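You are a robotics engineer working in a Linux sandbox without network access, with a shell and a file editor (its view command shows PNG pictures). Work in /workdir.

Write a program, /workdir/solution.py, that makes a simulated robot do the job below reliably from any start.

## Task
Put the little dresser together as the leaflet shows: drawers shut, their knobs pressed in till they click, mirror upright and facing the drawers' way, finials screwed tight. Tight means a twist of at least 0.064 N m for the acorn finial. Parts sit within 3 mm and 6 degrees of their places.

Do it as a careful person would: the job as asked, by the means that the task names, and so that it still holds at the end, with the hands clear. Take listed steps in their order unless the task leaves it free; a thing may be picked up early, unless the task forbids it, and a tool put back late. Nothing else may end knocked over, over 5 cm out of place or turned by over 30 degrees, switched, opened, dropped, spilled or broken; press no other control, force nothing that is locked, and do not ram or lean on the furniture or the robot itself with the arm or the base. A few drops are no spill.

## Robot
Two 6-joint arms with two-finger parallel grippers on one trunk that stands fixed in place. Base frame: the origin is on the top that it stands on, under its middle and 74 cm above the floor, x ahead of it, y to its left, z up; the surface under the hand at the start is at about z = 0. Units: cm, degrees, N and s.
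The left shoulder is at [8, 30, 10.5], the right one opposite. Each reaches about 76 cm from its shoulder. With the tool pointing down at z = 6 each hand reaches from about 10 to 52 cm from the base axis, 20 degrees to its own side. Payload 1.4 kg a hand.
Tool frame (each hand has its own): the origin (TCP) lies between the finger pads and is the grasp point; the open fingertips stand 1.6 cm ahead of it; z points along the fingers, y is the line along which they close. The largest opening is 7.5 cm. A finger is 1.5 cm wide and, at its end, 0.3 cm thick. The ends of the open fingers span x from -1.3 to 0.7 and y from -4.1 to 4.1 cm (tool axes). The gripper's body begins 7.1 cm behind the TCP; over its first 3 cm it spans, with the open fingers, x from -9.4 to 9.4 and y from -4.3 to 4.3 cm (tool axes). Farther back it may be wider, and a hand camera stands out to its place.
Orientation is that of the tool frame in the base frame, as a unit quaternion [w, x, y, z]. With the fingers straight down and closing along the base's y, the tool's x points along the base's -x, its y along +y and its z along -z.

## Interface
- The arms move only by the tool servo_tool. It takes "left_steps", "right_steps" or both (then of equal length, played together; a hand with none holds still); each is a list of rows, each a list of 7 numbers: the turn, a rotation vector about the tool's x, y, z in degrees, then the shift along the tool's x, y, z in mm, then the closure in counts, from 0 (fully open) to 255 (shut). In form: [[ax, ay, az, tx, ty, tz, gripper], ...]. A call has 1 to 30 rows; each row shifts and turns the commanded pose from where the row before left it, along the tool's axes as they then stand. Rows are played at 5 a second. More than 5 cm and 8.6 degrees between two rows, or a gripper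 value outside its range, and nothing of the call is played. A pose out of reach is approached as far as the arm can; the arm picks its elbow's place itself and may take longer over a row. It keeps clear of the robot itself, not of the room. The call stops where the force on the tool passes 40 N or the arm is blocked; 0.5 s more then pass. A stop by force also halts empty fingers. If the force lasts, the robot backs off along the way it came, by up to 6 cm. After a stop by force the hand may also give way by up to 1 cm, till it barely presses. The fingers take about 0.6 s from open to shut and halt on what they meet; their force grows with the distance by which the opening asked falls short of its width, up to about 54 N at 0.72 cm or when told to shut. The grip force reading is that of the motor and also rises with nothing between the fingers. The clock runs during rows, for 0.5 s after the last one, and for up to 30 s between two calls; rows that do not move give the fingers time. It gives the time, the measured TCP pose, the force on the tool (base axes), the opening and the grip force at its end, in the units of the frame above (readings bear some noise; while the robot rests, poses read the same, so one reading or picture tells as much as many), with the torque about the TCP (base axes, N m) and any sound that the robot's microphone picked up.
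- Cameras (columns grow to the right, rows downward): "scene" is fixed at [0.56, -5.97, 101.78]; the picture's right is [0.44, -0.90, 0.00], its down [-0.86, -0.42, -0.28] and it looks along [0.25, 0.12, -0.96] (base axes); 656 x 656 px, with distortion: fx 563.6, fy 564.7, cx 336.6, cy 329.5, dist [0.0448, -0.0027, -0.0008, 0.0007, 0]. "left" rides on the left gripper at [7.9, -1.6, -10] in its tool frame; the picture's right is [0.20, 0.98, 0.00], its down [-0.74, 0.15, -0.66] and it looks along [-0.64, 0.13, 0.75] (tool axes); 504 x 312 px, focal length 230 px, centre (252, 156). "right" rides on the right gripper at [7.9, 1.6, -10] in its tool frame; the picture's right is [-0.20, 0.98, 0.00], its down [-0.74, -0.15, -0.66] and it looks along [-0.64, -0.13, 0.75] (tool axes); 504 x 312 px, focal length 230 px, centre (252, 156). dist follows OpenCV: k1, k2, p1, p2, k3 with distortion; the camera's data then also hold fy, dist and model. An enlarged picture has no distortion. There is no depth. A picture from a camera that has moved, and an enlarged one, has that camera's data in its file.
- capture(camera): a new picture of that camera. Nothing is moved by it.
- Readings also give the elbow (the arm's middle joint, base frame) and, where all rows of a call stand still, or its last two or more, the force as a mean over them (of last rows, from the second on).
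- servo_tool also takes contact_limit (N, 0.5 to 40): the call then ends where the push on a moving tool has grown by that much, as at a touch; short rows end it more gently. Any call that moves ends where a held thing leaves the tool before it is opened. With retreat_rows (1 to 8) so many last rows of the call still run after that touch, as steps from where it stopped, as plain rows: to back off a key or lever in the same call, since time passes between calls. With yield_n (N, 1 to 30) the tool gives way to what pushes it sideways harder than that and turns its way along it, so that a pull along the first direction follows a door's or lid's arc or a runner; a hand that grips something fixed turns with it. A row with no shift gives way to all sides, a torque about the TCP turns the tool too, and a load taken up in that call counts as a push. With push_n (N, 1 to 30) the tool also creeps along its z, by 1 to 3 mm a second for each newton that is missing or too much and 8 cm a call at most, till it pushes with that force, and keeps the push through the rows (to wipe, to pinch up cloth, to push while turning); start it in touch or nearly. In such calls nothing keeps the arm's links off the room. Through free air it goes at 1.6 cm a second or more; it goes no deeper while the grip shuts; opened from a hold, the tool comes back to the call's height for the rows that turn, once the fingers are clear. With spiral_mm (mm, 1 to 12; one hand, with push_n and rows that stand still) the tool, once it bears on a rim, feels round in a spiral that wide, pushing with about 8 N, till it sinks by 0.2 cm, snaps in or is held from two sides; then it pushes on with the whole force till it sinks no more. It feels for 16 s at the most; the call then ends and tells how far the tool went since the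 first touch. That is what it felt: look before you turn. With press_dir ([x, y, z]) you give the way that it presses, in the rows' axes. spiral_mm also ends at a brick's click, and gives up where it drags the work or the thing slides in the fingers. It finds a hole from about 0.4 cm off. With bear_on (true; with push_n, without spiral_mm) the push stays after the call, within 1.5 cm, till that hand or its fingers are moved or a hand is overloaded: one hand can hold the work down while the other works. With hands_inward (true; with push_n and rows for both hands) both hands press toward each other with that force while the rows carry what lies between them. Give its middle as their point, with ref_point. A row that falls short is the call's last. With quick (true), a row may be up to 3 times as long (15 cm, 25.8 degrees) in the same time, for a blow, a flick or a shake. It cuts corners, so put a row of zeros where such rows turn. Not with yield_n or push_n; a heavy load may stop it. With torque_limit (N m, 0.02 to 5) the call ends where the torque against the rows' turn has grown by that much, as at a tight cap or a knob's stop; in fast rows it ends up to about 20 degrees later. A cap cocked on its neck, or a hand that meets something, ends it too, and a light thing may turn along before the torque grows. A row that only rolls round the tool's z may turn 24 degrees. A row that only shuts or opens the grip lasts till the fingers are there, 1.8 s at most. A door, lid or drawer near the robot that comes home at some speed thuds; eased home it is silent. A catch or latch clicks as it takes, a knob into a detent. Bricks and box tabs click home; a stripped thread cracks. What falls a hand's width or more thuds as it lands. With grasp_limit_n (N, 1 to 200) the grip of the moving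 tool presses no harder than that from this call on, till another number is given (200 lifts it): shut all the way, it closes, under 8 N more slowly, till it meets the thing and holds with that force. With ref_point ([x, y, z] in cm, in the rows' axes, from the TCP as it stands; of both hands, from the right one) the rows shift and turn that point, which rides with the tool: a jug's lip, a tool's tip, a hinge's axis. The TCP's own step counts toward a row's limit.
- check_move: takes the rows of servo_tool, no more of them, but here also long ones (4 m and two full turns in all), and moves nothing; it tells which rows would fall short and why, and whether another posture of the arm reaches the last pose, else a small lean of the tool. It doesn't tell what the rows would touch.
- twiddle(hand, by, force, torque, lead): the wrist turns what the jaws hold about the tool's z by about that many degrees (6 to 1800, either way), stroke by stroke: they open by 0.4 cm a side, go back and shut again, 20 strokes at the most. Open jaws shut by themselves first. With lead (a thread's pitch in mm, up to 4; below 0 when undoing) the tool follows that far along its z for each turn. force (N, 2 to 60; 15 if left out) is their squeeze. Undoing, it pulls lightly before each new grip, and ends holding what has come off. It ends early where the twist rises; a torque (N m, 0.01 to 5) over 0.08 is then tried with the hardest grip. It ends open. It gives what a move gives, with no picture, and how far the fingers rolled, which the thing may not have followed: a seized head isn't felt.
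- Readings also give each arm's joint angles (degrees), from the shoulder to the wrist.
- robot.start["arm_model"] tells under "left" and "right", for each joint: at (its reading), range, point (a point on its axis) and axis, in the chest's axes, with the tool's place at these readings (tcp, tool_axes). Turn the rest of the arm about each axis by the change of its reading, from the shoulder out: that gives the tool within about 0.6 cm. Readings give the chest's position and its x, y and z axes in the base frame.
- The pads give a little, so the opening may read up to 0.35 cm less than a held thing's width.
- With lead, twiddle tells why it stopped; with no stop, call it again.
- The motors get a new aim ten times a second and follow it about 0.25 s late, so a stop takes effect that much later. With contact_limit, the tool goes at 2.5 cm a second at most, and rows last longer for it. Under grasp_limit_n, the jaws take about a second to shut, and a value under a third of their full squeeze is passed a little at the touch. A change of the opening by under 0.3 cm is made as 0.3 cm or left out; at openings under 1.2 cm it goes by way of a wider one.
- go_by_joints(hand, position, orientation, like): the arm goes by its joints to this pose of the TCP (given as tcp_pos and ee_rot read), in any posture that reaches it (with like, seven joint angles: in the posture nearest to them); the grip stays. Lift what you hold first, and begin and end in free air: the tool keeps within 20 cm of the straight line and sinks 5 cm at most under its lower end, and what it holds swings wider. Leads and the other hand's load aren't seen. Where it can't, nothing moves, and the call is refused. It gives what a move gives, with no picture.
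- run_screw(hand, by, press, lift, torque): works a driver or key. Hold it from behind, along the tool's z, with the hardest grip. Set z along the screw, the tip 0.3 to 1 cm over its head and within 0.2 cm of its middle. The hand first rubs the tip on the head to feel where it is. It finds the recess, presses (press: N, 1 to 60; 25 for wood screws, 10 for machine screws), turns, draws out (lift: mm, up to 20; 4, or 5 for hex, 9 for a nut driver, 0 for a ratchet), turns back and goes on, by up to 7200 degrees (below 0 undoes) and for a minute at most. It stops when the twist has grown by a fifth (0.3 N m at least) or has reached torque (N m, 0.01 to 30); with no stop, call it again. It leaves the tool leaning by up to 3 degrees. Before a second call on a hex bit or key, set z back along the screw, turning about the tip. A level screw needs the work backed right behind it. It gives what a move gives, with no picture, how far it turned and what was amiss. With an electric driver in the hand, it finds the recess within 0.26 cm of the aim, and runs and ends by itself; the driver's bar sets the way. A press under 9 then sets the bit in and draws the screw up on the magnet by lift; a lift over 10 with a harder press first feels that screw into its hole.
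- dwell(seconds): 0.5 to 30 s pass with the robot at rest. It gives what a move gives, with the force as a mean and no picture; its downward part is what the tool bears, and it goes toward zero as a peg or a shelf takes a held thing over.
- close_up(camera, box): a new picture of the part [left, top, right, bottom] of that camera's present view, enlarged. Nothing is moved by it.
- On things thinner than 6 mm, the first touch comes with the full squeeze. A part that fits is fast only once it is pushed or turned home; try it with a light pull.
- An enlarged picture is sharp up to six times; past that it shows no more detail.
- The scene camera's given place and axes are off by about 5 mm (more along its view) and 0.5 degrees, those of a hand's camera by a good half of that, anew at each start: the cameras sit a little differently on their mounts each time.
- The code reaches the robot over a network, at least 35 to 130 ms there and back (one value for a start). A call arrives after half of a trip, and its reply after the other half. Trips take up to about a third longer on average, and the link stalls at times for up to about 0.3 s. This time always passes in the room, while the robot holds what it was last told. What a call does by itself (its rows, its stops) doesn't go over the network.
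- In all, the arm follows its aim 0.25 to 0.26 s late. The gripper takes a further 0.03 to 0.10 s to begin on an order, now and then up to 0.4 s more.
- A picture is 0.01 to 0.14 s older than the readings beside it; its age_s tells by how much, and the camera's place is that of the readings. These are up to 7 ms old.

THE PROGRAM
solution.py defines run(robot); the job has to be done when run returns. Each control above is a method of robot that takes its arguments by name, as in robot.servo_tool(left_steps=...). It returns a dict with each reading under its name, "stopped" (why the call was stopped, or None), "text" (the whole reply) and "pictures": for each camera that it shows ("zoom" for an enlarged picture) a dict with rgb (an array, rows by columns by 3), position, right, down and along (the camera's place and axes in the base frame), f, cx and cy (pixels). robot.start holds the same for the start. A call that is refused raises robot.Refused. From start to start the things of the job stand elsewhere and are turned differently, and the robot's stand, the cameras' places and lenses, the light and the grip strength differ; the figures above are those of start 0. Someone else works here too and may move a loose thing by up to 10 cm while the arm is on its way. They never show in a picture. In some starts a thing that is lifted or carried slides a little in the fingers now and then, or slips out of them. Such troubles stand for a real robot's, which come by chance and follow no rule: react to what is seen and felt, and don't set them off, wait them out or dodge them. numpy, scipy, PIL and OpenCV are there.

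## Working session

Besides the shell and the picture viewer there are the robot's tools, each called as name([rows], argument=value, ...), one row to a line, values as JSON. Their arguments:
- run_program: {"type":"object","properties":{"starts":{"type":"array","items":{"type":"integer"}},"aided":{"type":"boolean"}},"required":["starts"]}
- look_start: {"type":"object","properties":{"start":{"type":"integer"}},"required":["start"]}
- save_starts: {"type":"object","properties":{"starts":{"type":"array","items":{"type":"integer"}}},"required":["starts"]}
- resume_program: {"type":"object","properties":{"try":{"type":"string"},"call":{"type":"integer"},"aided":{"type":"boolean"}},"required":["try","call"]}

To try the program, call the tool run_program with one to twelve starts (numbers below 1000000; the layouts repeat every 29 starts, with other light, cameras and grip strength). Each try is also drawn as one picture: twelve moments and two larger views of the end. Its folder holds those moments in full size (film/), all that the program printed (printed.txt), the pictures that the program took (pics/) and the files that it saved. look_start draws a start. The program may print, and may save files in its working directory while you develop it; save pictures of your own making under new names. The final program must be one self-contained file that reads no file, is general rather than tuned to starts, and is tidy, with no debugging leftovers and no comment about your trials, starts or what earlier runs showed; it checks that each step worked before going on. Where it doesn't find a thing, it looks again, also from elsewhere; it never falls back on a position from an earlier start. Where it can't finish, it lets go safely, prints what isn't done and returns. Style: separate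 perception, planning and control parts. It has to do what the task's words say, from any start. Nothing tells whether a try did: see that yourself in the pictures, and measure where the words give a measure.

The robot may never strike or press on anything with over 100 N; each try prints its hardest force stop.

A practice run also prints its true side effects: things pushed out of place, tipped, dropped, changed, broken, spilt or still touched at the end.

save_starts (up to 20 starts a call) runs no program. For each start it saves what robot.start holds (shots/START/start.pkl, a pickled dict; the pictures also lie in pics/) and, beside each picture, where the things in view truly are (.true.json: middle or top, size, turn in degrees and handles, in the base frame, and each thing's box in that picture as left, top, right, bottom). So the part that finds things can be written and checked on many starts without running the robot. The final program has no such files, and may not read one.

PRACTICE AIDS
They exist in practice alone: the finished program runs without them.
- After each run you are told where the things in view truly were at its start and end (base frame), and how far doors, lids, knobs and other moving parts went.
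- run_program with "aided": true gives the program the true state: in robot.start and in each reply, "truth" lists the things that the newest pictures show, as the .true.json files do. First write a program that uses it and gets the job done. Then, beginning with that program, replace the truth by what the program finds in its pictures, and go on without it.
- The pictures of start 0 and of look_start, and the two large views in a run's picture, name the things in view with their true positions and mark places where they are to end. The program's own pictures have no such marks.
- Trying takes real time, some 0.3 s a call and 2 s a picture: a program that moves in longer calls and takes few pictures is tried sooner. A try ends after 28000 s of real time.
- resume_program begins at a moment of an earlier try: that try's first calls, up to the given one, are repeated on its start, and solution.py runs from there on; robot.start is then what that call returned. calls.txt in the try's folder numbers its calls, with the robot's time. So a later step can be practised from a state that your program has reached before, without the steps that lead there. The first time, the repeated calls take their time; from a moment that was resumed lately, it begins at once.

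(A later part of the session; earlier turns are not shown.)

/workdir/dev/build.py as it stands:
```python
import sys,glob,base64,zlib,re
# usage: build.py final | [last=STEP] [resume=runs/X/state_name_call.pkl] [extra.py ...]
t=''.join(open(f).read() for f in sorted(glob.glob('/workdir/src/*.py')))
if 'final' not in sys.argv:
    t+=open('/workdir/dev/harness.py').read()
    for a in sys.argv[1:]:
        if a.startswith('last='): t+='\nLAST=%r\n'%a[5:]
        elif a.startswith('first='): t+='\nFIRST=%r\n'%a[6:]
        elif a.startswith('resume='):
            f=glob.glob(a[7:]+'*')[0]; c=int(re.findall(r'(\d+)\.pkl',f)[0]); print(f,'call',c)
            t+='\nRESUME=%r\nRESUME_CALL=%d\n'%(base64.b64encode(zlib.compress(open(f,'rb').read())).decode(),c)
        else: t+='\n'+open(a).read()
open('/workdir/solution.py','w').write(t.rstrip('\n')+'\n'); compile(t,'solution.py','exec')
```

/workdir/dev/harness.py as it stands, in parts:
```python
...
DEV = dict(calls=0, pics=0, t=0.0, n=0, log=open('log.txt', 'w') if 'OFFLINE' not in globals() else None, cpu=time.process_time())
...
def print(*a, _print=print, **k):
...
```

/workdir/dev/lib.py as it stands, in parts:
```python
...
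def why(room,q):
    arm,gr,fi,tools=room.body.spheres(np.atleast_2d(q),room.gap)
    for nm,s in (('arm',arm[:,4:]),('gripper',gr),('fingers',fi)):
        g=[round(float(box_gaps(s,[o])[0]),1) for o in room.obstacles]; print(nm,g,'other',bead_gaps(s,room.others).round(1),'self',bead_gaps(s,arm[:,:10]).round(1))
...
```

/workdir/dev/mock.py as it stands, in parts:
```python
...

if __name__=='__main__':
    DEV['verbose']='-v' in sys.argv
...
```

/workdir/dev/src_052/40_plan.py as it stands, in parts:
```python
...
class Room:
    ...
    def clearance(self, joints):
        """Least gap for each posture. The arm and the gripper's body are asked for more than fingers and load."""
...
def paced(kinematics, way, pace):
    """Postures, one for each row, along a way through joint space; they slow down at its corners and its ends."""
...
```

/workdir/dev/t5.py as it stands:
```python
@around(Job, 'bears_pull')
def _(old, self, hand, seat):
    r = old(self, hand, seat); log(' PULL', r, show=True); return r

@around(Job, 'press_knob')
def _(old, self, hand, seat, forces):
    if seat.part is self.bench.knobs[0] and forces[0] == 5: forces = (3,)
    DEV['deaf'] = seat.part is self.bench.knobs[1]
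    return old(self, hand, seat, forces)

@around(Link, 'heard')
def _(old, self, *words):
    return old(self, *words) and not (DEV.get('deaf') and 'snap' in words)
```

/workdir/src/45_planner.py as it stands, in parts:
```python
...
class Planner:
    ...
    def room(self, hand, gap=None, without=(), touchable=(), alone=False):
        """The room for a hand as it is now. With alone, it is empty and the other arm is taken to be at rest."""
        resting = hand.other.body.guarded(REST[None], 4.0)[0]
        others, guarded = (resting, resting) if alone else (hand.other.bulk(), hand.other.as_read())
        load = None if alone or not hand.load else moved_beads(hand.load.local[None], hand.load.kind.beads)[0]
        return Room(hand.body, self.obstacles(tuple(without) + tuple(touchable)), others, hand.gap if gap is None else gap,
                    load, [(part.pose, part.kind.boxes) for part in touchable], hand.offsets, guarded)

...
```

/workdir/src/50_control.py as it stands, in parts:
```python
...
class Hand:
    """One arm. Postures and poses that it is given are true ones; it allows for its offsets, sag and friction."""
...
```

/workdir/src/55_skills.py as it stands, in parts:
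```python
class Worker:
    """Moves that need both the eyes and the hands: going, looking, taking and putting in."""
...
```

```bash
cd /workdir/dev; cat > y7.py <<'EOF'
_f2=Hand.follow
def f2(self,way,pace=1.0,free=True):
    P=DEV['job'].planner; room=P.room(self); Q=paced(self.kinematics,np.vstack([self.posture,way]),1.0); g=room.clearance(Q)
    if g.min()<0: print(len(way),g.round(1)); print(Q[g.argmin()].round()); why(room,Q[g.argmin()]); print(np.vstack([self.posture,way]).round()); raise SystemExit
    return _f2(self,way,pace,free)
Hand.follow=f2
EOF
sed -i 's/^if __name__/_x=0\nif __name__/' mock.py; cat > y8.py <<'EOF'
_t2=Worker.travel
def t2(self,hand,goal,*a,**k):
    old=Hand.follow; Hand.follow=f2
    try: return _t2(self,hand,goal,*a,**k)
    finally: Hand.follow=old
Hand.follow=_f2; Worker.travel=t2
EOF
python3 mock.py y7.py y8.py 12 2>&1 | cut -c1-400; grep -n "class Room" -A150 ../src/40_plan.py | sed -n 1,150p | cut -c1-170
```

```text
S12 5 [-0.5  0.3  1.1  1.9  1.9  1.8  1.7  1.7  1.9  1.6  2.2  2.2  2.2  2.2  2.2  2.2  1.6]
[  0.  26. -19.  -6.   1.  -1.]
arm [2.5, -0.2, 2.5, 2.5, 2.5, 2.5, 2.5, 2.5, 2.5, 2.5, 2.5, 2.5, 2.5] other [13.6] self [-7.4]
gripper [2.5, 1.6, 2.5, 2.5, 2.5, 2.5, 2.5, 2.5, 2.5, 2.5, 2.5, 2.5, 2.5] other [15.9] self [9.2]
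fingers [2.5, 2.2, 2.5, 2.5, 2.5, 2.5, 2.5, 2.5, 2.5, 2.5, 2.5, 2.5, 2.5] other [23.9] self [21.1]
[[  0.  26. -16.  -8.   1.  -1.]
 [  0.  26. -19.  -6.   1.  -1.]
 [  0.  27. -22.  -4.   1.  -1.]
 [  0.  24. -21.  -4.   1.  -1.]
 [ 28.  27. -21.  -7.  31.  13.]
 [ 28.  26. -11. -17.  31.  13.]]
200:class Room:
201-    """What one arm has to keep clear of, for a given opening and load.
202-
203-    The robot guards itself by its readings, which lie offsets from the truth; guarded are the spheres that it sees.
204-    It also minds the commanded posture, which is another one where the fingertips are to press with a force."""
205-
206-    def __init__(self, body, obstacles, others, gap, load, touchable, offsets, guarded):
207-        self.body, self.obstacles, self.others, self.gap, self.load = body, obstacles, others, gap, load
208-        self.touchable, self.offsets, self.guarded, self.force = touchable, offsets, guarded, None
209-
210-    def reserve(self, spheres, guarded):
211-        """Leaves more room to the other arm, for what it is about to do."""
212-        self.others, self.guarded = np.vstack([self.others, spheres]), np.vstack([self.guarded, guarded])
213-
214-    def clearance(self, joints):
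215-        """Least gap for each posture. The arm and the gripper's body are asked for more than fingers and load."""
216-        joints = np.atleast_2d(joints)
217-        readings = joints - self.offsets.at(self.body.kinematics.forward(joints))
218-        slack = self.body.kinematics.slack(readings)
219-        result = np.minimum(slack, -1.0)
220-        valid = slack >= 0
221-        if valid.any():
222-            arm, gripper, fingers, tools = self.body.spheres(joints[valid], self.gap)
223-            if self.load is not None:
224-                fingers = np.concatenate([fingers, moved_beads(tools, self.load)], 1)
225-            hand, bulk = np.concatenate([gripper, fingers[:, ::3]], 1), np.concatenate([arm[:, 4:], gripper], 1)
226-            result[valid] = np.min([box_gaps(bulk, self.obstacles + self.touchable) - 0.3, box_gaps(fingers, self.obstacles),
227-                                    bead_gaps(hand, arm[:, :10]) + 0.3,
228-                                    bead_gaps(np.concatenate([arm, hand], 1), self.others) - 0.3], 0)
229-            valid &= result > 0
230-        if valid.any():
231-            read = readings[valid]
232-            result[valid] = np.minimum(result[valid], self._guard(read))
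233-            if self.force is not None:
234-                result[valid] = np.minimum(result[valid], self._guard(read + self.body.kinematics.bending(read, self.force, FINGERTIP)))
235-        return result
236-
237-    def _guard(self, readings):
238-        """The clearance that is left before the robot cuts a move short for its own sake."""
239-        spheres = self.body.guarded(readings, self.gap)
240-        hand = spheres[:, len(self.body.growth):]
241-        own = np.minimum(bead_gaps(hand, spheres[:, :10]), box_gaps(hand, [(np.eye(4), FEET)]))
242-        return np.min([1.7 * (bead_gaps(spheres, self.guarded) - 0.6), 1.5 * (box_gaps(spheres, [(np.eye(4), MAST)]) + 0.4),
243-                       3 * (own - 1.0)], 0)
244-
245-    def roughly(self, joints):
246-        """A quick upper limit to the clearance, from the far corners of the gripper alone."""
247-        corners = np.array([(0, 0, 1.3, 0.3), (8.7, self.body.camera_y, -10.9, 2.0), (-8.3, 0, -6.6, 1.4), (-4.4, 0, -19, 3.5)])
248-        spheres = moved_beads(self.body.kinematics.forward(joints), corners)
249-        return np.minimum(box_gaps(spheres, self.obstacles), bead_gaps(spheres, self.others[::2]))
250-
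251-    def between(self, a, b, step=1.2):
252-        """Postures on the straight way through joint space, about a step (cm) apart."""
253-        count = int(np.abs(b - a) @ [0.8, 0.8, 0.6, 0.5, 0.35, 0.2] / step / 1.4) + 2
254-        return np.linspace(a, b, count)
255-
256-    def passable(self, a, b, margin):
257-        postures = self.between(a, b)
258-        return all(len(part) == 0 or self.clearance(part).min() >= margin for part in (postures[3::6], postures))
259-
260-    def path(self, start, goal, margin):
261-        """Postures that lead from start to goal by straight moves with a margin all round, or None."""
262-        lines = []
263-        for end in (start, goal):
264-            way_out = self.way_out(end, margin)
265-            if way_out is None:
266-                return None
267-            lines.append([end] + list(self._line(end, np.linspace(0, 1, int(norm(way_out) + 1.99))[1:, None] * way_out)))
268-        middle = self._search(lines[0][-1], lines[1][-1], margin - 0.05)
269-        return None if middle is None else lines[0][:-1] + middle + lines[1][-2::-1]
270-
271-    def _line(self, joints, shifts):
272-        kinematics = self.body.kinematics
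273-        tools = np.tile(kinematics.forward(joints), (len(shifts), 1, 1))
274-        tools[:, :3, 3] += shifts
275-        return kinematics.nearest(tools, self.offsets.at(tools))
276-
277-    def way_out(self, joints, margin, least=0.0, sideways=True):
278-        """A short straight shift of the tool from a tight place to one with the margin, or None."""
279-        here = self.clearance(joints)[0]
280-        if here >= margin and not least:
281-            return np.zeros(3)
282-        back = -self.body.kinematics.forward(joints)[:3, 2]
283-        directions = [back, EZ, unit(back + EZ)] + [unit(EZ * up + flat(0, 0, 0, a)[:3, 0]) for up in (1, 0) for a in range(0, 360, 45)]
284-        lengths, best = np.arange(0.5, 9, 0.5), (np.inf, None)
285-        for index, direction in enumerate(directions):
286-            if index == 3 and (best[0] < 8 or not sideways):
287-                break
288-            gaps = self.clearance(self._line(joints, lengths[:, None] * direction))
289-            free = (gaps >= margin) & (lengths >= least) & np.logical_and.accumulate(gaps > -90)
290-            if free.any():
291-                end = int(np.argmax(free))
292-                cost = np.sum(np.maximum(margin - gaps[:end], 0)) + 30 * max(0, min(here, 0.5) - gaps[:end + 1].min())
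293-                if cost < best[0]:
294-                    best = cost, direction * lengths[end]
295-        return best[1]
296-
297-    def retreat(self, joints, least):
298-        """The shift that draws the fingers off a thing, backward or upward."""
299-        backs = (self.way_out(joints, margin, least, False) for margin in (1.6, 0.8, 0.1))
300-        return next((back for back in backs if back is not None), -4 * self.body.kinematics.forward(joints)[:3, 2])
301-
302-    def _search(self, start, goal, margin):
303-        if self.passable(start, goal, margin):
304-            return [start, goal]
305-        detours = [[self._line(end, [rise * EZ])[0] for end in (start, goal)] for rise in (4, 8, 12, 17)]
306-        detours += [[end + share * np.array([0, -14, -12, -10, 0, 0]) for end in (start, goal)] for share in (0.5, 1.0)]
307-        for first, second in detours + list(itertools.product(*zip(*detours[1::2]))):
308-            way = [start, first, second, goal]
309-            if self.clearance([first, second]).min() >= margin and all(self.passable(a, b, margin) for a, b in zip(way, way[1:])):
310-                return self._shortened(way, margin)
311-        random = np.random.default_rng(0)
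312-        low = np.minimum(start, goal) - [25, 30, 30, 35, 25, 30]
313-        high = np.maximum(start, goal) + [25, 15, 15, 10, 25, 30]
314-        trees = [[[start]], [[goal]]]
315-        for count in range(300):
316-            grown, other = trees[count % 2], trees[1 - count % 2]
317-            aim = random.uniform(low, high)
318-            branch = min(grown, key=lambda way: norm(way[-1] - aim))
319-            postures = self.between(branch[-1], aim)[1:]
320-            blocked = np.flatnonzero(self.clearance(postures) < margin + 0.1)
321-            reached = blocked[0] - 2 if len(blocked) else len(postures) - 1
322-            if reached < 0:
323-                continue
324-            grown.append(branch + [postures[reached]])
325-            partner = min(other, key=lambda way: norm(way[-1] - postures[reached]))
326-            if self.passable(postures[reached], partner[-1], margin):
327-                way = grown[-1] + partner[::-1]
328-                return self._shortened(way[::-1] if count % 2 else way, margin)
329-        return None
330-
331-    def _shortened(self, way, margin):
332-        result, index = [way[0]], 0
333-        while index < len(way) - 1:
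334-            index = next(k for k in range(len(way) - 1, index, -1) if k == index + 1 or self.passable(way[index], way[k], margin))
335-            result.append(way[index])
336-        return result
337-
338-
339-def paced(kinematics, way, pace):
340-    """Postures, one for each row, along a way through joint space; they slow down at its corners and its ends."""
341-    steps = np.diff(way, axis=0)
342-    ways = unit(steps)
343-    corners = [0] + [i + 1 for i in range(len(steps) - 1) if ways[i] @ ways[i + 1] < 0.85] + [len(steps)]
344-    rows = []
345-    for first, last in zip(corners, corners[1:]):
346-        dense = np.vstack([way[first]] + [np.linspace(way[i], way[i + 1], 4)[1:] for i in range(first, last)])
347-        tools = kinematics.forward(dense)
348-        cosines = (np.einsum('nab,nab->n', tools[1:, :3, :3], tools[:-1, :3, :3]) - 1) / 2
349-        lengths = np.max([np.linalg.norm(np.diff(tools[:, :3, 3], axis=0), axis=1) / 3.2,
```

```bash
cd /workdir; python3 dev/build.py dev/t5.py; cp -r src dev/src_053
```

```text
(no output)
```

run_program(starts=[24,111,36,41,42,37,43,44,45,46,47,48], aided=true)

```text
start 24: the program ran to its end; ended at 2431 s after 1311 calls; force stops 0; side effects: none; picture: runs/054_start24/film.png
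truly, at the start (base frame, cm): little teal chest middle [29.5, -1.8, 4.9], turned 0.0 degrees; little drawer middle [27.0, 21.1, 2.8], turned -94.0 degrees; little drawer middle [40.4, 20.3, 2.8], turned -94.0 degrees; scalloped rail middle [28.0, -23.2, 2.4], turned -94.0 degrees; mirror post middle [20.8, -17.1, 8.3], turned -94.0 degrees; mirror post middle [20.4, -23.2, 8.3], turned 86.0 degrees; arched mirror middle [34.6, -23.8, 7.7], turned -94.0 degrees; brass drawer knob middle [27.7, 41.8, 1.0], turned 77.0 degrees; brass drawer knob middle [35.1, 26.5, 1.6], turned 89.0 degrees; acorn finial middle [-4.2, -31.3, 1.2], turned 13.0 degrees; acorn finial middle [26.4, -38.0, 1.2], turned 103.0 degrees; top rail middle [24.8, -26.5, -8.5], turned -90.0 degrees; dresser leaflet middle [63.2, -16.4, 13.3], turned -90.0 degrees; yellow t-shirt middle [63.9, 15.6, 3.5], its own corners (two of the hem, then the upper outer ends) [[66.3, 9.6, 0.1], [61.6, 14.7, 0.1], [65.0, 26.2, 0.1], [67.8, 18.0, 0.1]], the middle of its top edge [66.0, 17.2, 7.7], 17% lying open; dresser project board middle [32.4, 0.2, 1.4], turned -94.0 degrees; split spindle middle [24.8, -28.1, -16.7], turned 90.0 degrees
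truly, at the end (base frame, cm): little teal chest middle [35.5, 0.2, 4.9], turned -95.0 degrees; little drawer middle [33.8, -4.9, 4.6], turned -95.0 degrees; little drawer middle [34.6, 5.7, 4.6], turned -94.0 degrees; scalloped rail middle [37.5, 0.1, 8.9], turned -95.0 degrees; mirror post middle [38.3, 8.4, 15.0], turned -95.0 degrees; mirror post middle [36.9, -8.2, 15.0], turned 85.0 degrees; arched mirror middle [37.6, 0.0, 18.6], turned -95.0 degrees; brass drawer knob middle [28.6, 6.1, 4.6], turned 86.0 degrees; brass drawer knob middle [27.6, -4.4, 4.6], turned 86.0 degrees; acorn finial middle [36.9, -8.7, 23.4], turned -7.0 degrees; acorn finial middle [38.3, 8.9, 23.4], turned 163.0 degrees; top rail middle [24.8, -26.5, -8.5], turned -90.0 degrees; dresser project board middle [32.3, 0.3, 1.4], turned -94.0 degrees; split spindle middle [24.8, -28.1, -16.7], turned 90.0 degrees; spindle middle [24.8, -31.3, -16.7], turned 90.0 degrees; spindle middle [24.8, -24.9, -16.7], turned 90.0 degrees
[82] chest: the knob has been moved
[285 503s]  PULL True
[393 622s]  PULL True
[416] rail: the rail is not where it was
[435] rail: the rail is not where it was
[549] post 1: the post is not where it was
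[1311 2431s] end pics 502 cpu 230 wall 4784

start 111: the program ran to its end; ended at 2384 s after 1342 calls; force stops 0; side effects: none; picture: runs/054_start111/film.png
truly, at the start (base frame, cm): little teal chest middle [29.5, -1.8, 4.9], turned 0.0 degrees; little drawer middle [27.0, 21.1, 2.8], turned -94.0 degrees; little drawer middle [40.4, 20.3, 2.8], turned -94.0 degrees; scalloped rail middle [28.0, -23.2, 2.4], turned -94.0 degrees; mirror post middle [20.8, -17.1, 8.3], turned -94.0 degrees; arched mirror middle [34.3, -23.8, 7.6], turned -94.0 degrees; brass drawer knob middle [27.7, 41.8, 1.0], turned 77.0 degrees; brass drawer knob middle [35.1, 26.5, 1.6], turned 89.0 degrees; acorn finial middle [-4.2, -31.3, 1.2], turned 13.0 degrees; acorn finial middle [26.4, -38.0, 1.2], turned 103.0 degrees; dresser leaflet middle [63.2, -16.4, 13.3], turned -90.0 degrees; yellow t-shirt middle [63.9, 15.6, 3.5], its own corners (two of the hem, then the upper outer ends) [[66.3, 9.6, 0.1], [61.6, 14.7, 0.1], [65.0, 26.2, 0.1], [67.8, 18.0, 0.1]], the middle of its top edge [66.0, 17.2, 7.7], 17% lying open; dresser project board middle [32.4, 0.2, 1.4], turned -94.0 degrees; armchair leaflet middle [49.5, -26.6, -21.2], turned 0.0 degrees; doll armchair middle [19.0, -26.5, -21.8], turned -90.0 degrees
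truly, at the end (base frame, cm): little teal chest middle [35.3, -0.1, 4.9], turned -97.0 degrees; little drawer middle [33.2, -5.1, 4.6], turned -97.0 degrees; little drawer middle [34.5, 5.3, 4.6], turned -97.0 degrees; scalloped rail middle [37.3, -0.3, 8.9], turned -97.0 degrees; mirror post middle [38.3, 7.9, 15.0], turned -97.0 degrees; mirror post middle [36.3, -8.5, 15.0], turned 83.0 degrees; arched mirror middle [37.3, -0.3, 18.6], turned -97.0 degrees; brass drawer knob middle [28.6, 6.0, 4.6], turned 83.0 degrees; brass drawer knob middle [27.1, -4.4, 4.6], turned 84.0 degrees; acorn finial middle [36.2, -9.0, 23.4], turned -11.0 degrees; acorn finial middle [38.4, 8.4, 23.4], turned 161.0 degrees; dresser project board middle [32.5, 0.2, 1.4], turned -94.0 degrees; dresser leaflet middle [63.2, -16.4, 13.3], turned -90.0 degrees; yellow t-shirt middle [63.9, 15.6, 3.5], its own corners (two of the hem, then the upper outer ends) [[66.3, 9.6, 0.1], [61.6, 14.7, 0.1], [65.0, 26.2, 0.1], [67.8, 18.0, 0.1]], the middle of its top edge [66.0, 17.2, 7.7], 17% lying open; doll armchair middle [19.0, -26.5, -21.8], turned -90.0 degrees
[65] chest: the knob has been moved
[304 485s]  PULL True
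[403 609s]  PULL False
[430 640s]  PULL False
[433] knob 2: the knob did not click
[453] knob 2: the knob is not where it was
[472] knob 2: the knob is not where it was
[492] knob 2: the knob is not where it was
[510] knob 2: the knob is not where it was
[530] knob 2: the knob is not where it was
[581 803s]  PULL True
[600] rail: the rail cannot be brought into reach
[1342 2384s] end pics 547 cpu 190 wall 4789

start 36: the program ran to its end; ended at 2283 s after 1245 calls; force stops 0; side effects: none; picture: runs/054_start36/film.png
truly, at the start (base frame, cm): little teal chest middle [26.4, 2.3, 4.9], turned 90.0 degrees; little drawer middle [22.9, 26.0, 2.8], turned -90.0 degrees; little drawer middle [36.4, 26.0, 2.8], turned -90.0 degrees; scalloped rail middle [27.5, -18.0, 2.4], turned -90.0 degrees; mirror post middle [20.5, -12.5, 8.4], turned -90.0 degrees; mirror post middle [20.5, -18.5, 8.4], turned 90.0 degrees; arched mirror middle [35.5, -18.0, 7.8], turned -90.0 degrees; brass drawer knob middle [22.3, 37.0, 2.4], turned -90.0 degrees; brass drawer knob middle [30.3, 37.0, 2.4], turned -90.0 degrees; acorn finial middle [28.7, -33.7, 1.2], turned -53.0 degrees; yellow t-shirt middle [58.9, 20.6, 3.5], its own corners (two of the hem, then the upper outer ends) [[61.3, 14.6, 0.1], [56.6, 19.7, 0.1], [60.0, 31.2, 0.1], [62.8, 23.0, 0.1]], the middle of its top edge [61.0, 22.2, 7.7], 17% lying open; dresser leaflet middle [57.6, -10.6, 13.3], turned -89.0 degrees; dresser project board middle [30.0, 5.5, 1.4], turned -90.0 degrees; spindle middle [19.8, -26.3, -16.7], turned 90.0 degrees; armchair leaflet middle [44.5, -21.6, -21.2], turned 0.0 degrees; doll armchair middle [14.0, -21.5, -21.8], turned -90.0 degrees
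truly, at the end (base frame, cm): little teal chest middle [36.7, 6.0, 4.9], turned -101.0 degrees; little drawer middle [34.3, 1.1, 4.6], turned -101.0 degrees; little drawer middle [36.3, 11.4, 4.6], turned -101.0 degrees; scalloped rail middle [38.7, 5.5, 8.9], turned -101.0 degrees; mirror post middle [40.3, 13.7, 15.0], turned -100.0 degrees; mirror post middle [37.2, -2.6, 15.0], turned 79.0 degrees; arched mirror middle [38.7, 5.5, 18.6], turned -101.0 degrees; brass drawer knob middle [30.5, 12.5, 4.6], turned -101.0 degrees; brass drawer knob middle [28.5, 2.2, 4.6], turned 79.0 degrees; acorn finial middle [40.3, 14.2, 23.4], turned 127.0 degrees; acorn finial middle [37.1, -3.1, 23.4], turned -156.0 degrees; dresser project board middle [30.1, 5.6, 1.4], turned -90.0 degrees; yellow t-shirt middle [58.9, 20.6, 3.5], its own corners (two of the hem, then the upper outer ends) [[61.3, 14.6, 0.1], [56.6, 19.7, 0.1], [60.0, 31.2, 0.1], [62.8, 23.0, 0.1]], the middle of its top edge [61.0, 22.2, 7.7], 17% lying open; dresser leaflet middle [57.6, -10.6, 13.3], turned -89.0 degrees; spindle middle [19.8, -26.3, -16.7], turned 90.0 degrees
[239 405s]  PULL False
[258 428s]  PULL False
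[261] knob 1: the knob did not click
[292] knob 1: the knob is not where it was
[381 599s]  PULL False
[487 730s]  PULL True
[1245 2283s] end pics 477 cpu 179 wall 4322

start 41: the program ran to its end; ended at 2299 s after 1235 calls; force stops 0; side effects: none; picture: runs/054_start41/film.png
truly, at the start (base frame, cm): little teal chest middle [26.4, 3.4, 4.9], turned 88.0 degrees; little drawer middle [23.3, 22.8, 2.8], turned -91.0 degrees; little drawer middle [36.8, 22.5, 2.8], turned -91.0 degrees; scalloped rail middle [27.0, -21.3, 2.4], turned -91.0 degrees; mirror post middle [20.0, -21.7, 8.4], turned 89.0 degrees; arched mirror middle [35.0, -21.5, 7.8], turned -91.0 degrees; brass drawer knob middle [22.9, 33.8, 2.4], turned -91.0 degrees; brass drawer knob middle [30.9, 33.7, 2.4], turned -91.0 degrees; acorn finial middle [14.3, -27.8, 1.7], turned -151.0 degrees; acorn finial middle [23.5, -24.2, 1.8], turned -158.0 degrees; yellow t-shirt middle [58.9, 20.6, 3.5], its own corners (two of the hem, then the upper outer ends) [[61.3, 14.6, 0.1], [56.6, 19.7, 0.1], [60.0, 31.2, 0.1], [62.8, 23.0, 0.1]], the middle of its top edge [61.0, 22.2, 7.7], 17% lying open; dresser leaflet middle [58.6, -12.2, 13.3], turned -89.0 degrees; dresser project board middle [30.0, 2.1, 1.4], turned -91.0 degrees; spindle middle [19.8, -26.3, -16.7], turned 90.0 degrees; armchair leaflet middle [44.5, -21.6, -21.2], turned 0.0 degrees; doll armchair middle [14.0, -21.5, -21.8], turned -90.0 degrees
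truly, at the end (base frame, cm): little teal chest middle [35.3, 2.0, 4.9], turned -97.0 degrees; little drawer middle [33.2, -3.0, 4.6], turned -97.0 degrees; little drawer middle [34.6, 7.4, 4.6], turned -97.0 degrees; scalloped rail middle [37.3, 1.7, 8.9], turned -97.0 degrees; mirror post middle [38.4, 10.0, 15.0], turned -97.0 degrees; mirror post middle [36.3, -6.5, 15.0], turned 83.0 degrees; arched mirror middle [37.4, 1.6, 18.6], turned -97.0 degrees; brass drawer knob middle [28.7, 8.2, 4.6], turned -97.0 degrees; brass drawer knob middle [27.3, -2.3, 4.6], turned -97.0 degrees; acorn finial middle [36.2, -7.0, 23.4], turned -176.0 degrees; acorn finial middle [38.4, 10.5, 23.4], turned 119.0 degrees; dresser project board middle [29.9, 2.1, 1.4], turned -91.0 degrees; yellow t-shirt middle [58.9, 20.6, 3.5], its own corners (two of the hem, then the upper outer ends) [[61.3, 14.6, 0.1], [56.6, 19.7, 0.1], [60.0, 31.2, 0.1], [62.8, 23.0, 0.1]], the middle of its top edge [61.0, 22.2, 7.7], 17% lying open; dresser leaflet middle [58.6, -12.2, 13.3], turned -89.0 degrees; spindle middle [19.8, -26.3, -16.7], turned 90.0 degrees
[221 326s]  PULL False
[320 437s]  PULL False
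[343 460s]  PULL True
[1235 2299s] end pics 427 cpu 142 wall 4573

start 42: the program ran to its end; ended at 2045 s after 1090 calls; force stops 0; side effects: none; picture: runs/054_start42/film.png
truly, at the start (base frame, cm): little teal chest middle [30.6, 7.6, 4.9], turned -144.0 degrees; little drawer middle [23.9, 26.7, 2.8], turned -91.0 degrees; little drawer middle [37.4, 26.5, 2.8], turned -91.0 degrees; scalloped rail middle [28.0, -17.4, 2.4], turned -91.0 degrees; mirror post middle [21.1, -11.8, 8.4], turned -91.0 degrees; mirror post middle [21.0, -17.8, 8.4], turned 89.0 degrees; arched mirror middle [36.0, -17.5, 7.8], turned -91.0 degrees; brass drawer knob middle [23.4, 37.7, 2.4], turned -91.0 degrees; brass drawer knob middle [31.4, 37.6, 2.4], turned -91.0 degrees; acorn finial middle [13.7, -21.2, 1.2], turned -34.0 degrees; acorn finial middle [23.9, -32.9, 1.2], turned -109.0 degrees; yellow t-shirt middle [58.9, 20.6, 3.5], its own corners (two of the hem, then the upper outer ends) [[61.3, 14.6, 0.1], [56.6, 19.7, 0.1], [60.0, 31.2, 0.1], [62.8, 23.0, 0.1]], the middle of its top edge [61.0, 22.2, 7.7], 17% lying open; dresser leaflet middle [57.4, -10.7, 13.3], turned -90.0 degrees; dresser project board middle [30.7, 6.1, 1.4], turned -91.0 degrees
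truly, at the end (base frame, cm): little teal chest middle [34.6, 5.9, 4.9], turned -93.0 degrees; little drawer middle [32.9, 0.8, 4.6], turned -93.0 degrees; little drawer middle [33.5, 11.2, 4.6], turned -93.0 degrees; scalloped rail middle [36.6, 5.8, 8.9], turned -93.0 degrees; mirror post middle [37.0, 14.2, 15.0], turned -93.0 degrees; mirror post middle [36.2, -2.5, 15.0], turned 87.0 degrees; arched mirror middle [36.6, 5.6, 18.6], turned -93.0 degrees; brass drawer knob middle [27.5, 11.6, 4.6], turned -93.0 degrees; brass drawer knob middle [26.7, 1.1, 4.6], turned -93.0 degrees; acorn finial middle [37.1, 14.7, 23.4], turned 126.0 degrees; acorn finial middle [36.1, -3.1, 23.4], turned -143.0 degrees; dresser project board middle [30.8, 6.1, 1.4], turned -91.0 degrees; yellow t-shirt middle [58.9, 20.6, 3.5], its own corners (two of the hem, then the upper outer ends) [[61.3, 14.6, 0.1], [56.6, 19.7, 0.1], [60.0, 31.2, 0.1], [62.8, 23.0, 0.1]], the middle of its top edge [61.0, 22.2, 7.7], 17% lying open; dresser leaflet middle [57.4, -10.7, 13.3], turned -90.0 degrees
[211 345s]  PULL True
[314 468s]  PULL True
[1090 2045s] end pics 363 cpu 158 wall 4251

start 37: the program ran to its end; ended at 2150 s after 1173 calls; force stops 0; side effects: none; picture: runs/054_start37/film.png
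truly, at the start (base frame, cm): little teal chest middle [26.1, 4.6, 4.9], turned 178.0 degrees; little drawer middle [22.9, 26.0, 2.8], turned -90.0 degrees; little drawer middle [36.4, 26.0, 2.8], turned -90.0 degrees; scalloped rail middle [27.5, -18.0, 2.4], turned -90.0 degrees; mirror post middle [20.5, -12.5, 8.4], turned -90.0 degrees; mirror post middle [20.5, -18.5, 8.4], turned 90.0 degrees; arched mirror middle [35.5, -18.0, 7.8], turned -90.0 degrees; brass drawer knob middle [22.3, 37.0, 2.4], turned -90.0 degrees; brass drawer knob middle [30.3, 37.0, 2.4], turned -90.0 degrees; acorn finial middle [11.9, -18.6, 1.2], turned -174.0 degrees; acorn finial middle [27.2, -30.8, 1.7], turned -103.0 degrees; yellow t-shirt middle [58.9, 20.6, 3.5], its own corners (two of the hem, then the upper outer ends) [[61.3, 14.6, 0.1], [56.6, 19.7, 0.1], [60.0, 31.2, 0.1], [62.8, 23.0, 0.1]], the middle of its top edge [61.0, 22.2, 7.7], 17% lying open; dresser leaflet middle [57.6, -11.8, 13.3], turned -88.0 degrees; dresser project board middle [30.0, 5.5, 1.4], turned -90.0 degrees
truly, at the end (base frame, cm): little teal chest middle [34.8, 5.6, 4.9], turned -94.0 degrees; little drawer middle [33.1, 0.4, 4.6], turned -94.0 degrees; little drawer middle [33.8, 10.9, 4.6], turned -94.0 degrees; scalloped rail middle [36.8, 5.4, 8.9], turned -94.0 degrees; mirror post middle [37.4, 13.8, 15.0], turned -94.0 degrees; mirror post middle [36.4, -2.9, 15.0], turned 87.0 degrees; arched mirror middle [36.9, 5.6, 18.6], turned -94.0 degrees; brass drawer knob middle [27.8, 11.3, 4.6], turned -94.0 degrees; brass drawer knob middle [27.1, 0.8, 4.6], turned -94.0 degrees; acorn finial middle [37.4, 14.3, 23.4], turned 84.0 degrees; acorn finial middle [36.3, -3.4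, 23.4], turned -165.0 degrees; dresser project board middle [29.9, 5.5, 1.4], turned -90.0 degrees; yellow t-shirt middle [58.9, 20.6, 3.5], its own corners (two of the hem, then the upper outer ends) [[61.3, 14.6, 0.1], [56.6, 19.7, 0.1], [60.0, 31.2, 0.1], [62.8, 23.0, 0.1]], the middle of its top edge [61.0, 22.2, 7.7], 17% lying open; dresser leaflet middle [57.6, -11.8, 13.3], turned -88.0 degrees
[224 351s]  PULL False
[319 480s]  PULL True
[1173 2150s] end pics 422 cpu 178 wall 4242

start 43: the program ran to its end; ended at 1579 s after 979 calls; force stops 0; side effects: none; picture: runs/054_start43/film.png
truly, at the start (base frame, cm): little teal chest middle [26.4, 10.9, 4.9], turned -168.0 degrees; little drawer middle [22.9, 26.0, 2.8], turned -90.0 degrees; little drawer middle [36.4, 26.0, 2.8], turned -90.0 degrees; scalloped rail middle [27.5, -18.0, 2.4], turned -90.0 degrees; mirror post middle [20.5, -12.5, 8.4], turned -90.0 degrees; mirror post middle [20.5, -18.5, 8.4], turned 90.0 degrees; arched mirror middle [35.5, -18.0, 7.8], turned -90.0 degrees; brass drawer knob middle [30.3, 37.0, 2.4], turned -90.0 degrees; acorn finial middle [11.7, -28.8, 1.2], turned 162.0 degrees; acorn finial middle [30.8, -7.2, 1.8], turned 72.0 degrees; yellow t-shirt middle [58.9, 20.6, 3.5], its own corners (two of the hem, then the upper outer ends) [[61.3, 14.6, 0.1], [56.6, 19.7, 0.1], [60.0, 31.2, 0.1], [62.8, 23.0, 0.1]], the middle of its top edge [61.0, 22.2, 7.7], 17% lying open; dresser leaflet middle [59.5, -13.1, 13.3], turned -89.0 degrees; dresser project board middle [30.0, 5.5, 1.4], turned -90.0 degrees
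truly, at the end (base frame, cm): little teal chest middle [34.4, 5.7, 4.9], turned -92.0 degrees; little drawer middle [32.8, 0.5, 4.6], turned -92.0 degrees; little drawer middle [33.1, 11.0, 4.6], turned -92.0 degrees; mirror post middle [36.6, 14.0, 15.0], turned -92.0 degrees; mirror post middle [36.2, -2.6, 15.0], turned 89.0 degrees; arched mirror middle [36.2, 5.8, 18.6], turned -92.0 degrees; brass drawer knob middle [27.2, 11.2, 4.6], turned -92.0 degrees; brass drawer knob middle [26.9, 0.6, 4.6], turned -92.0 degrees; acorn finial middle [11.0, -26.9, 1.2], turned 45.0 degrees; acorn finial middle [36.7, 14.5, 23.4], turned -96.0 degrees; dresser project board middle [30.0, 5.6, 1.4], turned -90.0 degrees; yellow t-shirt middle [58.9, 20.6, 3.5], its own corners (two of the hem, then the upper outer ends) [[61.3, 14.6, 0.1], [56.6, 19.7, 0.1], [60.0, 31.2, 0.1], [62.8, 23.0, 0.1]], the middle of its top edge [61.0, 22.2, 7.7], 17% lying open; dresser leaflet middle [59.5, -13.1, 13.3], turned -89.0 degrees
[324 512s]  PULL False
[433 644s]  PULL True
[907] finial 2: the finial cannot be brought into reach
[919] finial 2: the finial cannot be brought into reach
[931] finial 2: the finial cannot be brought into reach
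[943] finial 2: the finial cannot be brought into reach
[955] finial 2: the finial cannot be brought into reach
[967] finial 2: the finial cannot be brought into reach
[979] finial 2: the finial cannot be brought into reach
[979 1572s] FAILED finial 2 Trouble('finial 2 failed')
[979 1572s] end pics 426 cpu 176 wall 2981

start 44: the program ran to its end; ended at 1966 s after 1028 calls; force stops 0; side effects: none; picture: runs/054_start44/film.png
truly, at the start (base frame, cm): little teal chest middle [27.8, 0.0, 4.9], turned 166.0 degrees; little drawer middle [22.1, 26.1, 2.8], turned -89.0 degrees; little drawer middle [35.6, 26.4, 2.8], turned -89.0 degrees; scalloped rail middle [27.4, -17.8, 2.4], turned -89.0 degrees; mirror post middle [20.3, -12.4, 8.4], turned -89.0 degrees; mirror post middle [20.4, -18.4, 8.4], turned 91.0 degrees; arched mirror middle [35.4, -17.6, 7.8], turned -89.0 degrees; brass drawer knob middle [21.3, 37.2, 2.4], turned -89.0 degrees; brass drawer knob middle [29.3, 37.3, 2.4], turned -89.0 degrees; acorn finial middle [18.2, -24.1, 1.8], turned -114.0 degrees; yellow t-shirt middle [58.9, 20.6, 3.5], its own corners (two of the hem, then the upper outer ends) [[61.3, 14.6, 0.1], [56.6, 19.7, 0.1], [60.0, 31.2, 0.1], [62.8, 23.0, 0.1]], the middle of its top edge [61.0, 22.2, 7.7], 17% lying open; dresser leaflet middle [58.0, -13.9, 13.3], turned -90.0 degrees; dresser project board middle [29.5, 5.8, 1.4], turned -89.0 degrees
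truly, at the end (base frame, cm): little teal chest middle [35.9, 5.4, 4.9], turned -92.0 degrees; little drawer middle [34.4, 0.2, 4.6], turned -91.0 degrees; little drawer middle [34.7, 10.7, 4.6], turned -92.0 degrees; scalloped rail middle [37.9, 5.3, 8.9], turned -91.0 degrees; mirror post middle [38.2, 13.7, 15.0], turned -91.0 degrees; mirror post middle [37.7, -2.9, 15.0], turned 88.0 degrees; arched mirror middle [38.0, 5.4, 18.6], turned -92.0 degrees; brass drawer knob middle [28.7, 10.9, 4.6], turned -92.0 degrees; brass drawer knob middle [28.1, 0.4, 4.6], turned -91.0 degrees; acorn finial middle [38.2, 14.2, 23.4], turned -155.0 degrees; acorn finial middle [37.7, -3.4, 23.4], turned -89.0 degrees; dresser project board middle [29.6, 5.8, 1.4], turned -89.0 degrees; dresser leaflet middle [58.0, -13.9, 13.3], turned -90.0 degrees; yellow t-shirt middle [58.9, 20.6, 3.5], its own corners (two of the hem, then the upper outer ends) [[61.3, 14.6, 0.1], [56.6, 19.7, 0.1], [60.0, 31.2, 0.1], [62.8, 23.0, 0.1]], the middle of its top edge [61.0, 22.2, 7.7], 17% lying open
[58] drawer 1: the drawer has been moved
[250 406s]  PULL True
[344 530s]  PULL True
[1028 1966s] end pics 373 cpu 134 wall 3971

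start 45: the program ran to its end; ended at 2051 s after 1147 calls; force stops 0; side effects: none; picture: runs/054_start45/film.png
truly, at the start (base frame, cm): little teal chest middle [28.2, 5.5, 4.9], turned -90.0 degrees; little drawer middle [22.9, 26.0, 2.8], turned -90.0 degrees; little drawer middle [36.4, 26.0, 2.8], turned -90.0 degrees; scalloped rail middle [27.5, -18.0, 2.4], turned -90.0 degrees; mirror post middle [20.5, -12.5, 8.4], turned -90.0 degrees; mirror post middle [20.5, -18.5, 8.4], turned 90.0 degrees; arched mirror middle [35.5, -18.0, 7.8], turned -90.0 degrees; brass drawer knob middle [22.3, 37.0, 2.4], turned -90.0 degrees; brass drawer knob middle [30.3, 37.0, 2.4], turned -90.0 degrees; acorn finial middle [15.1, -27.5, 1.7], turned -176.0 degrees; yellow t-shirt middle [58.9, 20.6, 3.5], its own corners (two of the hem, then the upper outer ends) [[61.3, 14.6, 0.1], [56.6, 19.7, 0.1], [60.0, 31.2, 0.1], [62.8, 23.0, 0.1]], the middle of its top edge [61.0, 22.2, 7.7], 17% lying open; dresser leaflet middle [57.9, -13.0, 13.3], turned -93.0 degrees; dresser project board middle [30.0, 5.5, 1.4], turned -90.0 degrees
truly, at the end (base frame, cm): little teal chest middle [34.7, 5.4, 4.9], turned -93.0 degrees; little drawer middle [33.0, 0.3, 4.6], turned -93.0 degrees; little drawer middle [33.7, 10.8, 4.6], turned -93.0 degrees; scalloped rail middle [36.7, 5.3, 8.9], turned -93.0 degrees; mirror post middle [37.3, 13.6, 15.0], turned -93.0 degrees; mirror post middle [36.3, -3.0, 15.0], turned 86.0 degrees; arched mirror middle [36.8, 5.4, 18.6], turned -93.0 degrees; brass drawer knob middle [27.7, 11.1, 4.6], turned -93.0 degrees; brass drawer knob middle [27.1, 0.6, 4.6], turned -93.0 degrees; acorn finial middle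 [37.3, 14.1, 23.4], turned -13.0 degrees; acorn finial middle [36.3, -3.5, 23.4], turned -89.0 degrees; dresser project board middle [30.0, 5.5, 1.4], turned -90.0 degrees; dresser leaflet middle [57.9, -13.0, 13.3], turned -93.0 degrees; yellow t-shirt middle [58.9, 20.6, 3.5], its own corners (two of the hem, then the upper outer ends) [[61.3, 14.6, 0.1], [56.6, 19.7, 0.1], [60.0, 31.2, 0.1], [62.8, 23.0, 0.1]], the middle of its top edge [61.0, 22.2, 7.7], 17% lying open
[248 402s]  PULL False
[346 521s]  PULL True
[481] post 2: the fingers find no hold on the chest
[615] finial 1: a move was cut short: the arm would meet the robot's body
[638] finial 1: a move was cut short: the arm would meet the robot's body
[660] finial 1: a move was cut short: the arm would meet the robot's body
[919] finial 2: the finial is not where it was
[1146 2051s] end pics 449 cpu 169 wall 3931

start 46: the program ran to its end; ended at 1970 s after 1052 calls; force stops 0; side effects: none; picture: runs/054_start46/film.png
truly, at the start (base frame, cm): little teal chest middle [27.0, 1.1, 4.9], turned -18.0 degrees; little drawer middle [23.7, 19.3, 2.8], turned -91.0 degrees; little drawer middle [37.2, 19.1, 2.8], turned -91.0 degrees; scalloped rail middle [27.7, -24.8, 2.4], turned -91.0 degrees; mirror post middle [20.8, -19.2, 8.4], turned -91.0 degrees; arched mirror middle [35.7, -24.9, 7.8], turned -91.0 degrees; brass drawer knob middle [23.2, 30.3, 2.4], turned -91.0 degrees; brass drawer knob middle [31.2, 30.2, 2.4], turned -91.0 degrees; acorn finial middle [12.6, -21.1, 1.2], turned 139.0 degrees; acorn finial middle [29.4, -13.1, 1.8], turned -109.0 degrees; dresser leaflet middle [57.6, -18.3, 13.3], turned -90.0 degrees; yellow t-shirt middle [58.9, 15.6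, 3.5], its own corners (two of the hem, then the upper outer ends) [[61.3, 9.6, 0.1], [56.6, 14.7, 0.1], [60.0, 26.2, 0.1], [62.8, 18.0, 0.1]], the middle of its top edge [61.0, 17.2, 7.7], 17% lying open; dresser project board middle [30.5, -1.3, 1.4], turned -91.0 degrees
truly, at the end (base frame, cm): little teal chest middle [35.5, -1.3, 4.9], turned -90.0 degrees; little drawer middle [34.1, -6.5, 4.6], turned -90.0 degrees; little drawer middle [34.2, 4.1, 4.6], turned -90.0 degrees; scalloped rail middle [37.5, -1.3, 8.9], turned -90.0 degrees; mirror post middle [37.5, 7.1, 15.0], turned -90.0 degrees; mirror post middle [37.6, -9.6, 15.0], turned 90.0 degrees; arched mirror middle [37.6, -1.1, 18.6], turned -90.0 degrees; brass drawer knob middle [28.2, 4.1, 4.6], turned -90.0 degrees; brass drawer knob middle [28.2, -6.5, 4.6], turned -90.0 degrees; acorn finial middle [37.6, 7.6, 23.4], turned 109.0 degrees; acorn finial middle [37.6, -10.1, 23.4], turned -160.0 degrees; dresser project board middle [30.5, -1.2, 1.4], turned -91.0 degrees; dresser leaflet middle [57.6, -18.3, 13.3], turned -90.0 degrees; yellow t-shirt middle [58.9, 15.6, 3.5], its own corners (two of the hem, then the upper outer ends) [[61.3, 9.6, 0.1], [56.6, 14.7, 0.1], [60.0, 26.2, 0.1], [62.8, 18.0, 0.1]], the middle of its top edge [61.0, 17.2, 7.7], 17% lying open
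[241 374s]  PULL False
[330 479s]  PULL True
[1052 1970s] end pics 367 cpu 131 wall 3871

start 47: the program ran to its end; ended at 1890 s after 1034 calls; force stops 0; side effects: none; picture: runs/054_start47/film.png
truly, at the start (base frame, cm): little teal chest middle [25.9, 3.3, 4.9], turned -147.0 degrees; little drawer middle [22.9, 26.0, 2.8], turned -90.0 degrees; little drawer middle [36.4, 26.0, 2.8], turned -90.0 degrees; scalloped rail middle [27.5, -18.0, 2.4], turned -90.0 degrees; mirror post middle [20.5, -18.5, 8.4], turned 90.0 degrees; arched mirror middle [35.5, -18.0, 7.8], turned -90.0 degrees; brass drawer knob middle [22.3, 37.0, 2.4], turned -90.0 degrees; brass drawer knob middle [30.3, 37.0, 2.4], turned -90.0 degrees; acorn finial middle [20.9, -23.2, 1.8], turned -110.0 degrees; acorn finial middle [23.5, -32.5, 1.2], turned -63.0 degrees; yellow t-shirt middle [58.9, 20.6, 3.5], its own corners (two of the hem, then the upper outer ends) [[61.3, 14.6, 0.1], [56.6, 19.7, 0.1], [60.0, 31.2, 0.1], [62.8, 23.0, 0.1]], the middle of its top edge [61.0, 22.2, 7.7], 17% lying open; dresser leaflet middle [58.4, -12.8, 13.3], turned -88.0 degrees; dresser project board middle [30.0, 5.5, 1.4], turned -90.0 degrees; spindle middle [19.8, -26.3, -16.7], turned 90.0 degrees; armchair leaflet middle [44.5, -21.6, -21.2], turned 0.0 degrees; doll armchair middle [14.0, -21.5, -21.8], turned -90.0 degrees
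truly, at the end (base frame, cm): little teal chest middle [34.5, 5.4, 4.9], turned -91.0 degrees; little drawer middle [33.0, 0.2, 4.6], turned -92.0 degrees; little drawer middle [33.3, 10.7, 4.6], turned -91.0 degrees; scalloped rail middle [36.5, 5.3, 8.9], turned -91.0 degrees; mirror post middle [36.8, 13.7, 15.0], turned -91.0 degrees; mirror post middle [36.4, -2.9, 15.0], turned 89.0 degrees; arched mirror middle [36.6, 5.3, 18.6], turned -91.0 degrees; brass drawer knob middle [27.3, 10.8, 4.6], turned -91.0 degrees; brass drawer knob middle [27.0, 0.4, 4.6], turned -92.0 degrees; acorn finial middle [36.8, 14.2, 23.4], turned 139.0 degrees; acorn finial middle [36.4, -3.4, 23.4], turned -103.0 degrees; dresser project board middle [30.0, 5.5, 1.4], turned -90.0 degrees; yellow t-shirt middle [58.9, 20.6, 3.5], its own corners (two of the hem, then the upper outer ends) [[61.3, 14.6, 0.1], [56.6, 19.7, 0.1], [60.0, 31.2, 0.1], [62.8, 23.0, 0.1]], the middle of its top edge [61.0, 22.2, 7.7], 17% lying open; dresser leaflet middle [58.4, -12.8, 13.3], turned -88.0 degrees; spindle middle [19.8, -26.3, -16.7], turned 90.0 degrees
[213 312s]  PULL False
[300 424s]  PULL True
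[1034 1890s] end pics 366 cpu 117 wall 3653

start 48: the program ran to its end; ended at 2636 s after 1506 calls; force stops 0; side effects: none; picture: runs/054_start48/film.png
truly, at the start (base frame, cm): little teal chest middle [34.2, -0.5, 4.9], turned 173.0 degrees; little drawer middle [27.5, 19.5, 2.8], turned -93.0 degrees; little drawer middle [41.0, 18.9, 2.8], turned -93.0 degrees; scalloped rail middle [30.0, -24.7, 2.4], turned -93.0 degrees; mirror post middle [23.3, -18.8, 8.4], turned -93.0 degrees; mirror post middle [23.0, -24.8, 8.4], turned 87.0 degrees; arched mirror middle [38.0, -25.0, 7.8], turned -93.0 degrees; brass drawer knob middle [27.4, 30.6, 2.4], turned -93.0 degrees; brass drawer knob middle [35.4, 30.2, 2.4], turned -93.0 degrees; acorn finial middle [19.4, -31.0, 1.8], turned -37.0 degrees; acorn finial middle [31.6, -15.5, 1.8], turned 123.0 degrees; dresser leaflet middle [63.0, -19.0, 13.3], turned -90.0 degrees; yellow t-shirt middle [63.9, 15.6, 3.5], its own corners (two of the hem, then the upper outer ends) [[66.3, 9.6, 0.1], [61.6, 14.7, 0.1], [65.0, 26.2, 0.1], [67.8, 18.0, 0.1]], the middle of its top edge [66.0, 17.2, 7.7], 17% lying open; dresser project board middle [33.6, -1.3, 1.4], turned -93.0 degrees; split spindle middle [24.8, -28.1, -16.7], turned 90.0 degrees; spindle middle [24.8, -31.3, -16.7], turned 90.0 degrees
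truly, at the end (base frame, cm): little teal chest middle [35.4, -0.7, 4.9], turned -95.0 degrees; little drawer middle [33.6, -5.8, 4.6], turned -95.0 degrees; little drawer middle [34.6, 4.7, 4.6], turned -95.0 degrees; scalloped rail middle [37.5, -0.9, 8.9], turned -95.0 degrees; mirror post middle [38.2, 7.4, 15.0], turned -95.0 degrees; mirror post middle [36.8, -9.2, 15.0], turned 85.0 degrees; arched mirror middle [37.5, -1.0, 18.6], turned -95.0 degrees; brass drawer knob middle [28.6, 5.2, 4.6], turned -95.0 degrees; brass drawer knob middle [27.4, -5.3, 4.6], turned -95.0 degrees; acorn finial middle [38.3, 7.9, 23.4], turned 133.0 degrees; acorn finial middle [36.7, -9.7, 23.4], turned -149.0 degrees; dresser project board middle [33.6, -1.2, 1.4], turned -93.0 degrees; spindle middle [24.8, -31.3, -16.7], turned 90.0 degrees; split spindle middle [24.8, -28.1, -16.7], turned 90.0 degrees; dresser leaflet middle [63.0, -19.0, 13.3], turned -90.0 degrees; yellow t-shirt middle [63.9, 15.6, 3.5], its own corners (two of the hem, then the upper outer ends) [[66.3, 9.6, 0.1], [61.6, 14.7, 0.1], [65.0, 26.2, 0.1], [67.8, 18.0, 0.1]], the middle of its top edge [66.0, 17.2, 7.7], 17% lying open
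[18] chest: the chest has been moved
[291 423s]  PULL False
[318 453s]  PULL False
[321] knob 1: the knob did not click
[345] knob 1: the knob is not where it was
[403 552s]  PULL True
[512 669s]  PULL True
[865] finial 1: a pose is out of reach
[1506 2636s] end pics 572 cpu 219 wall 5230
```

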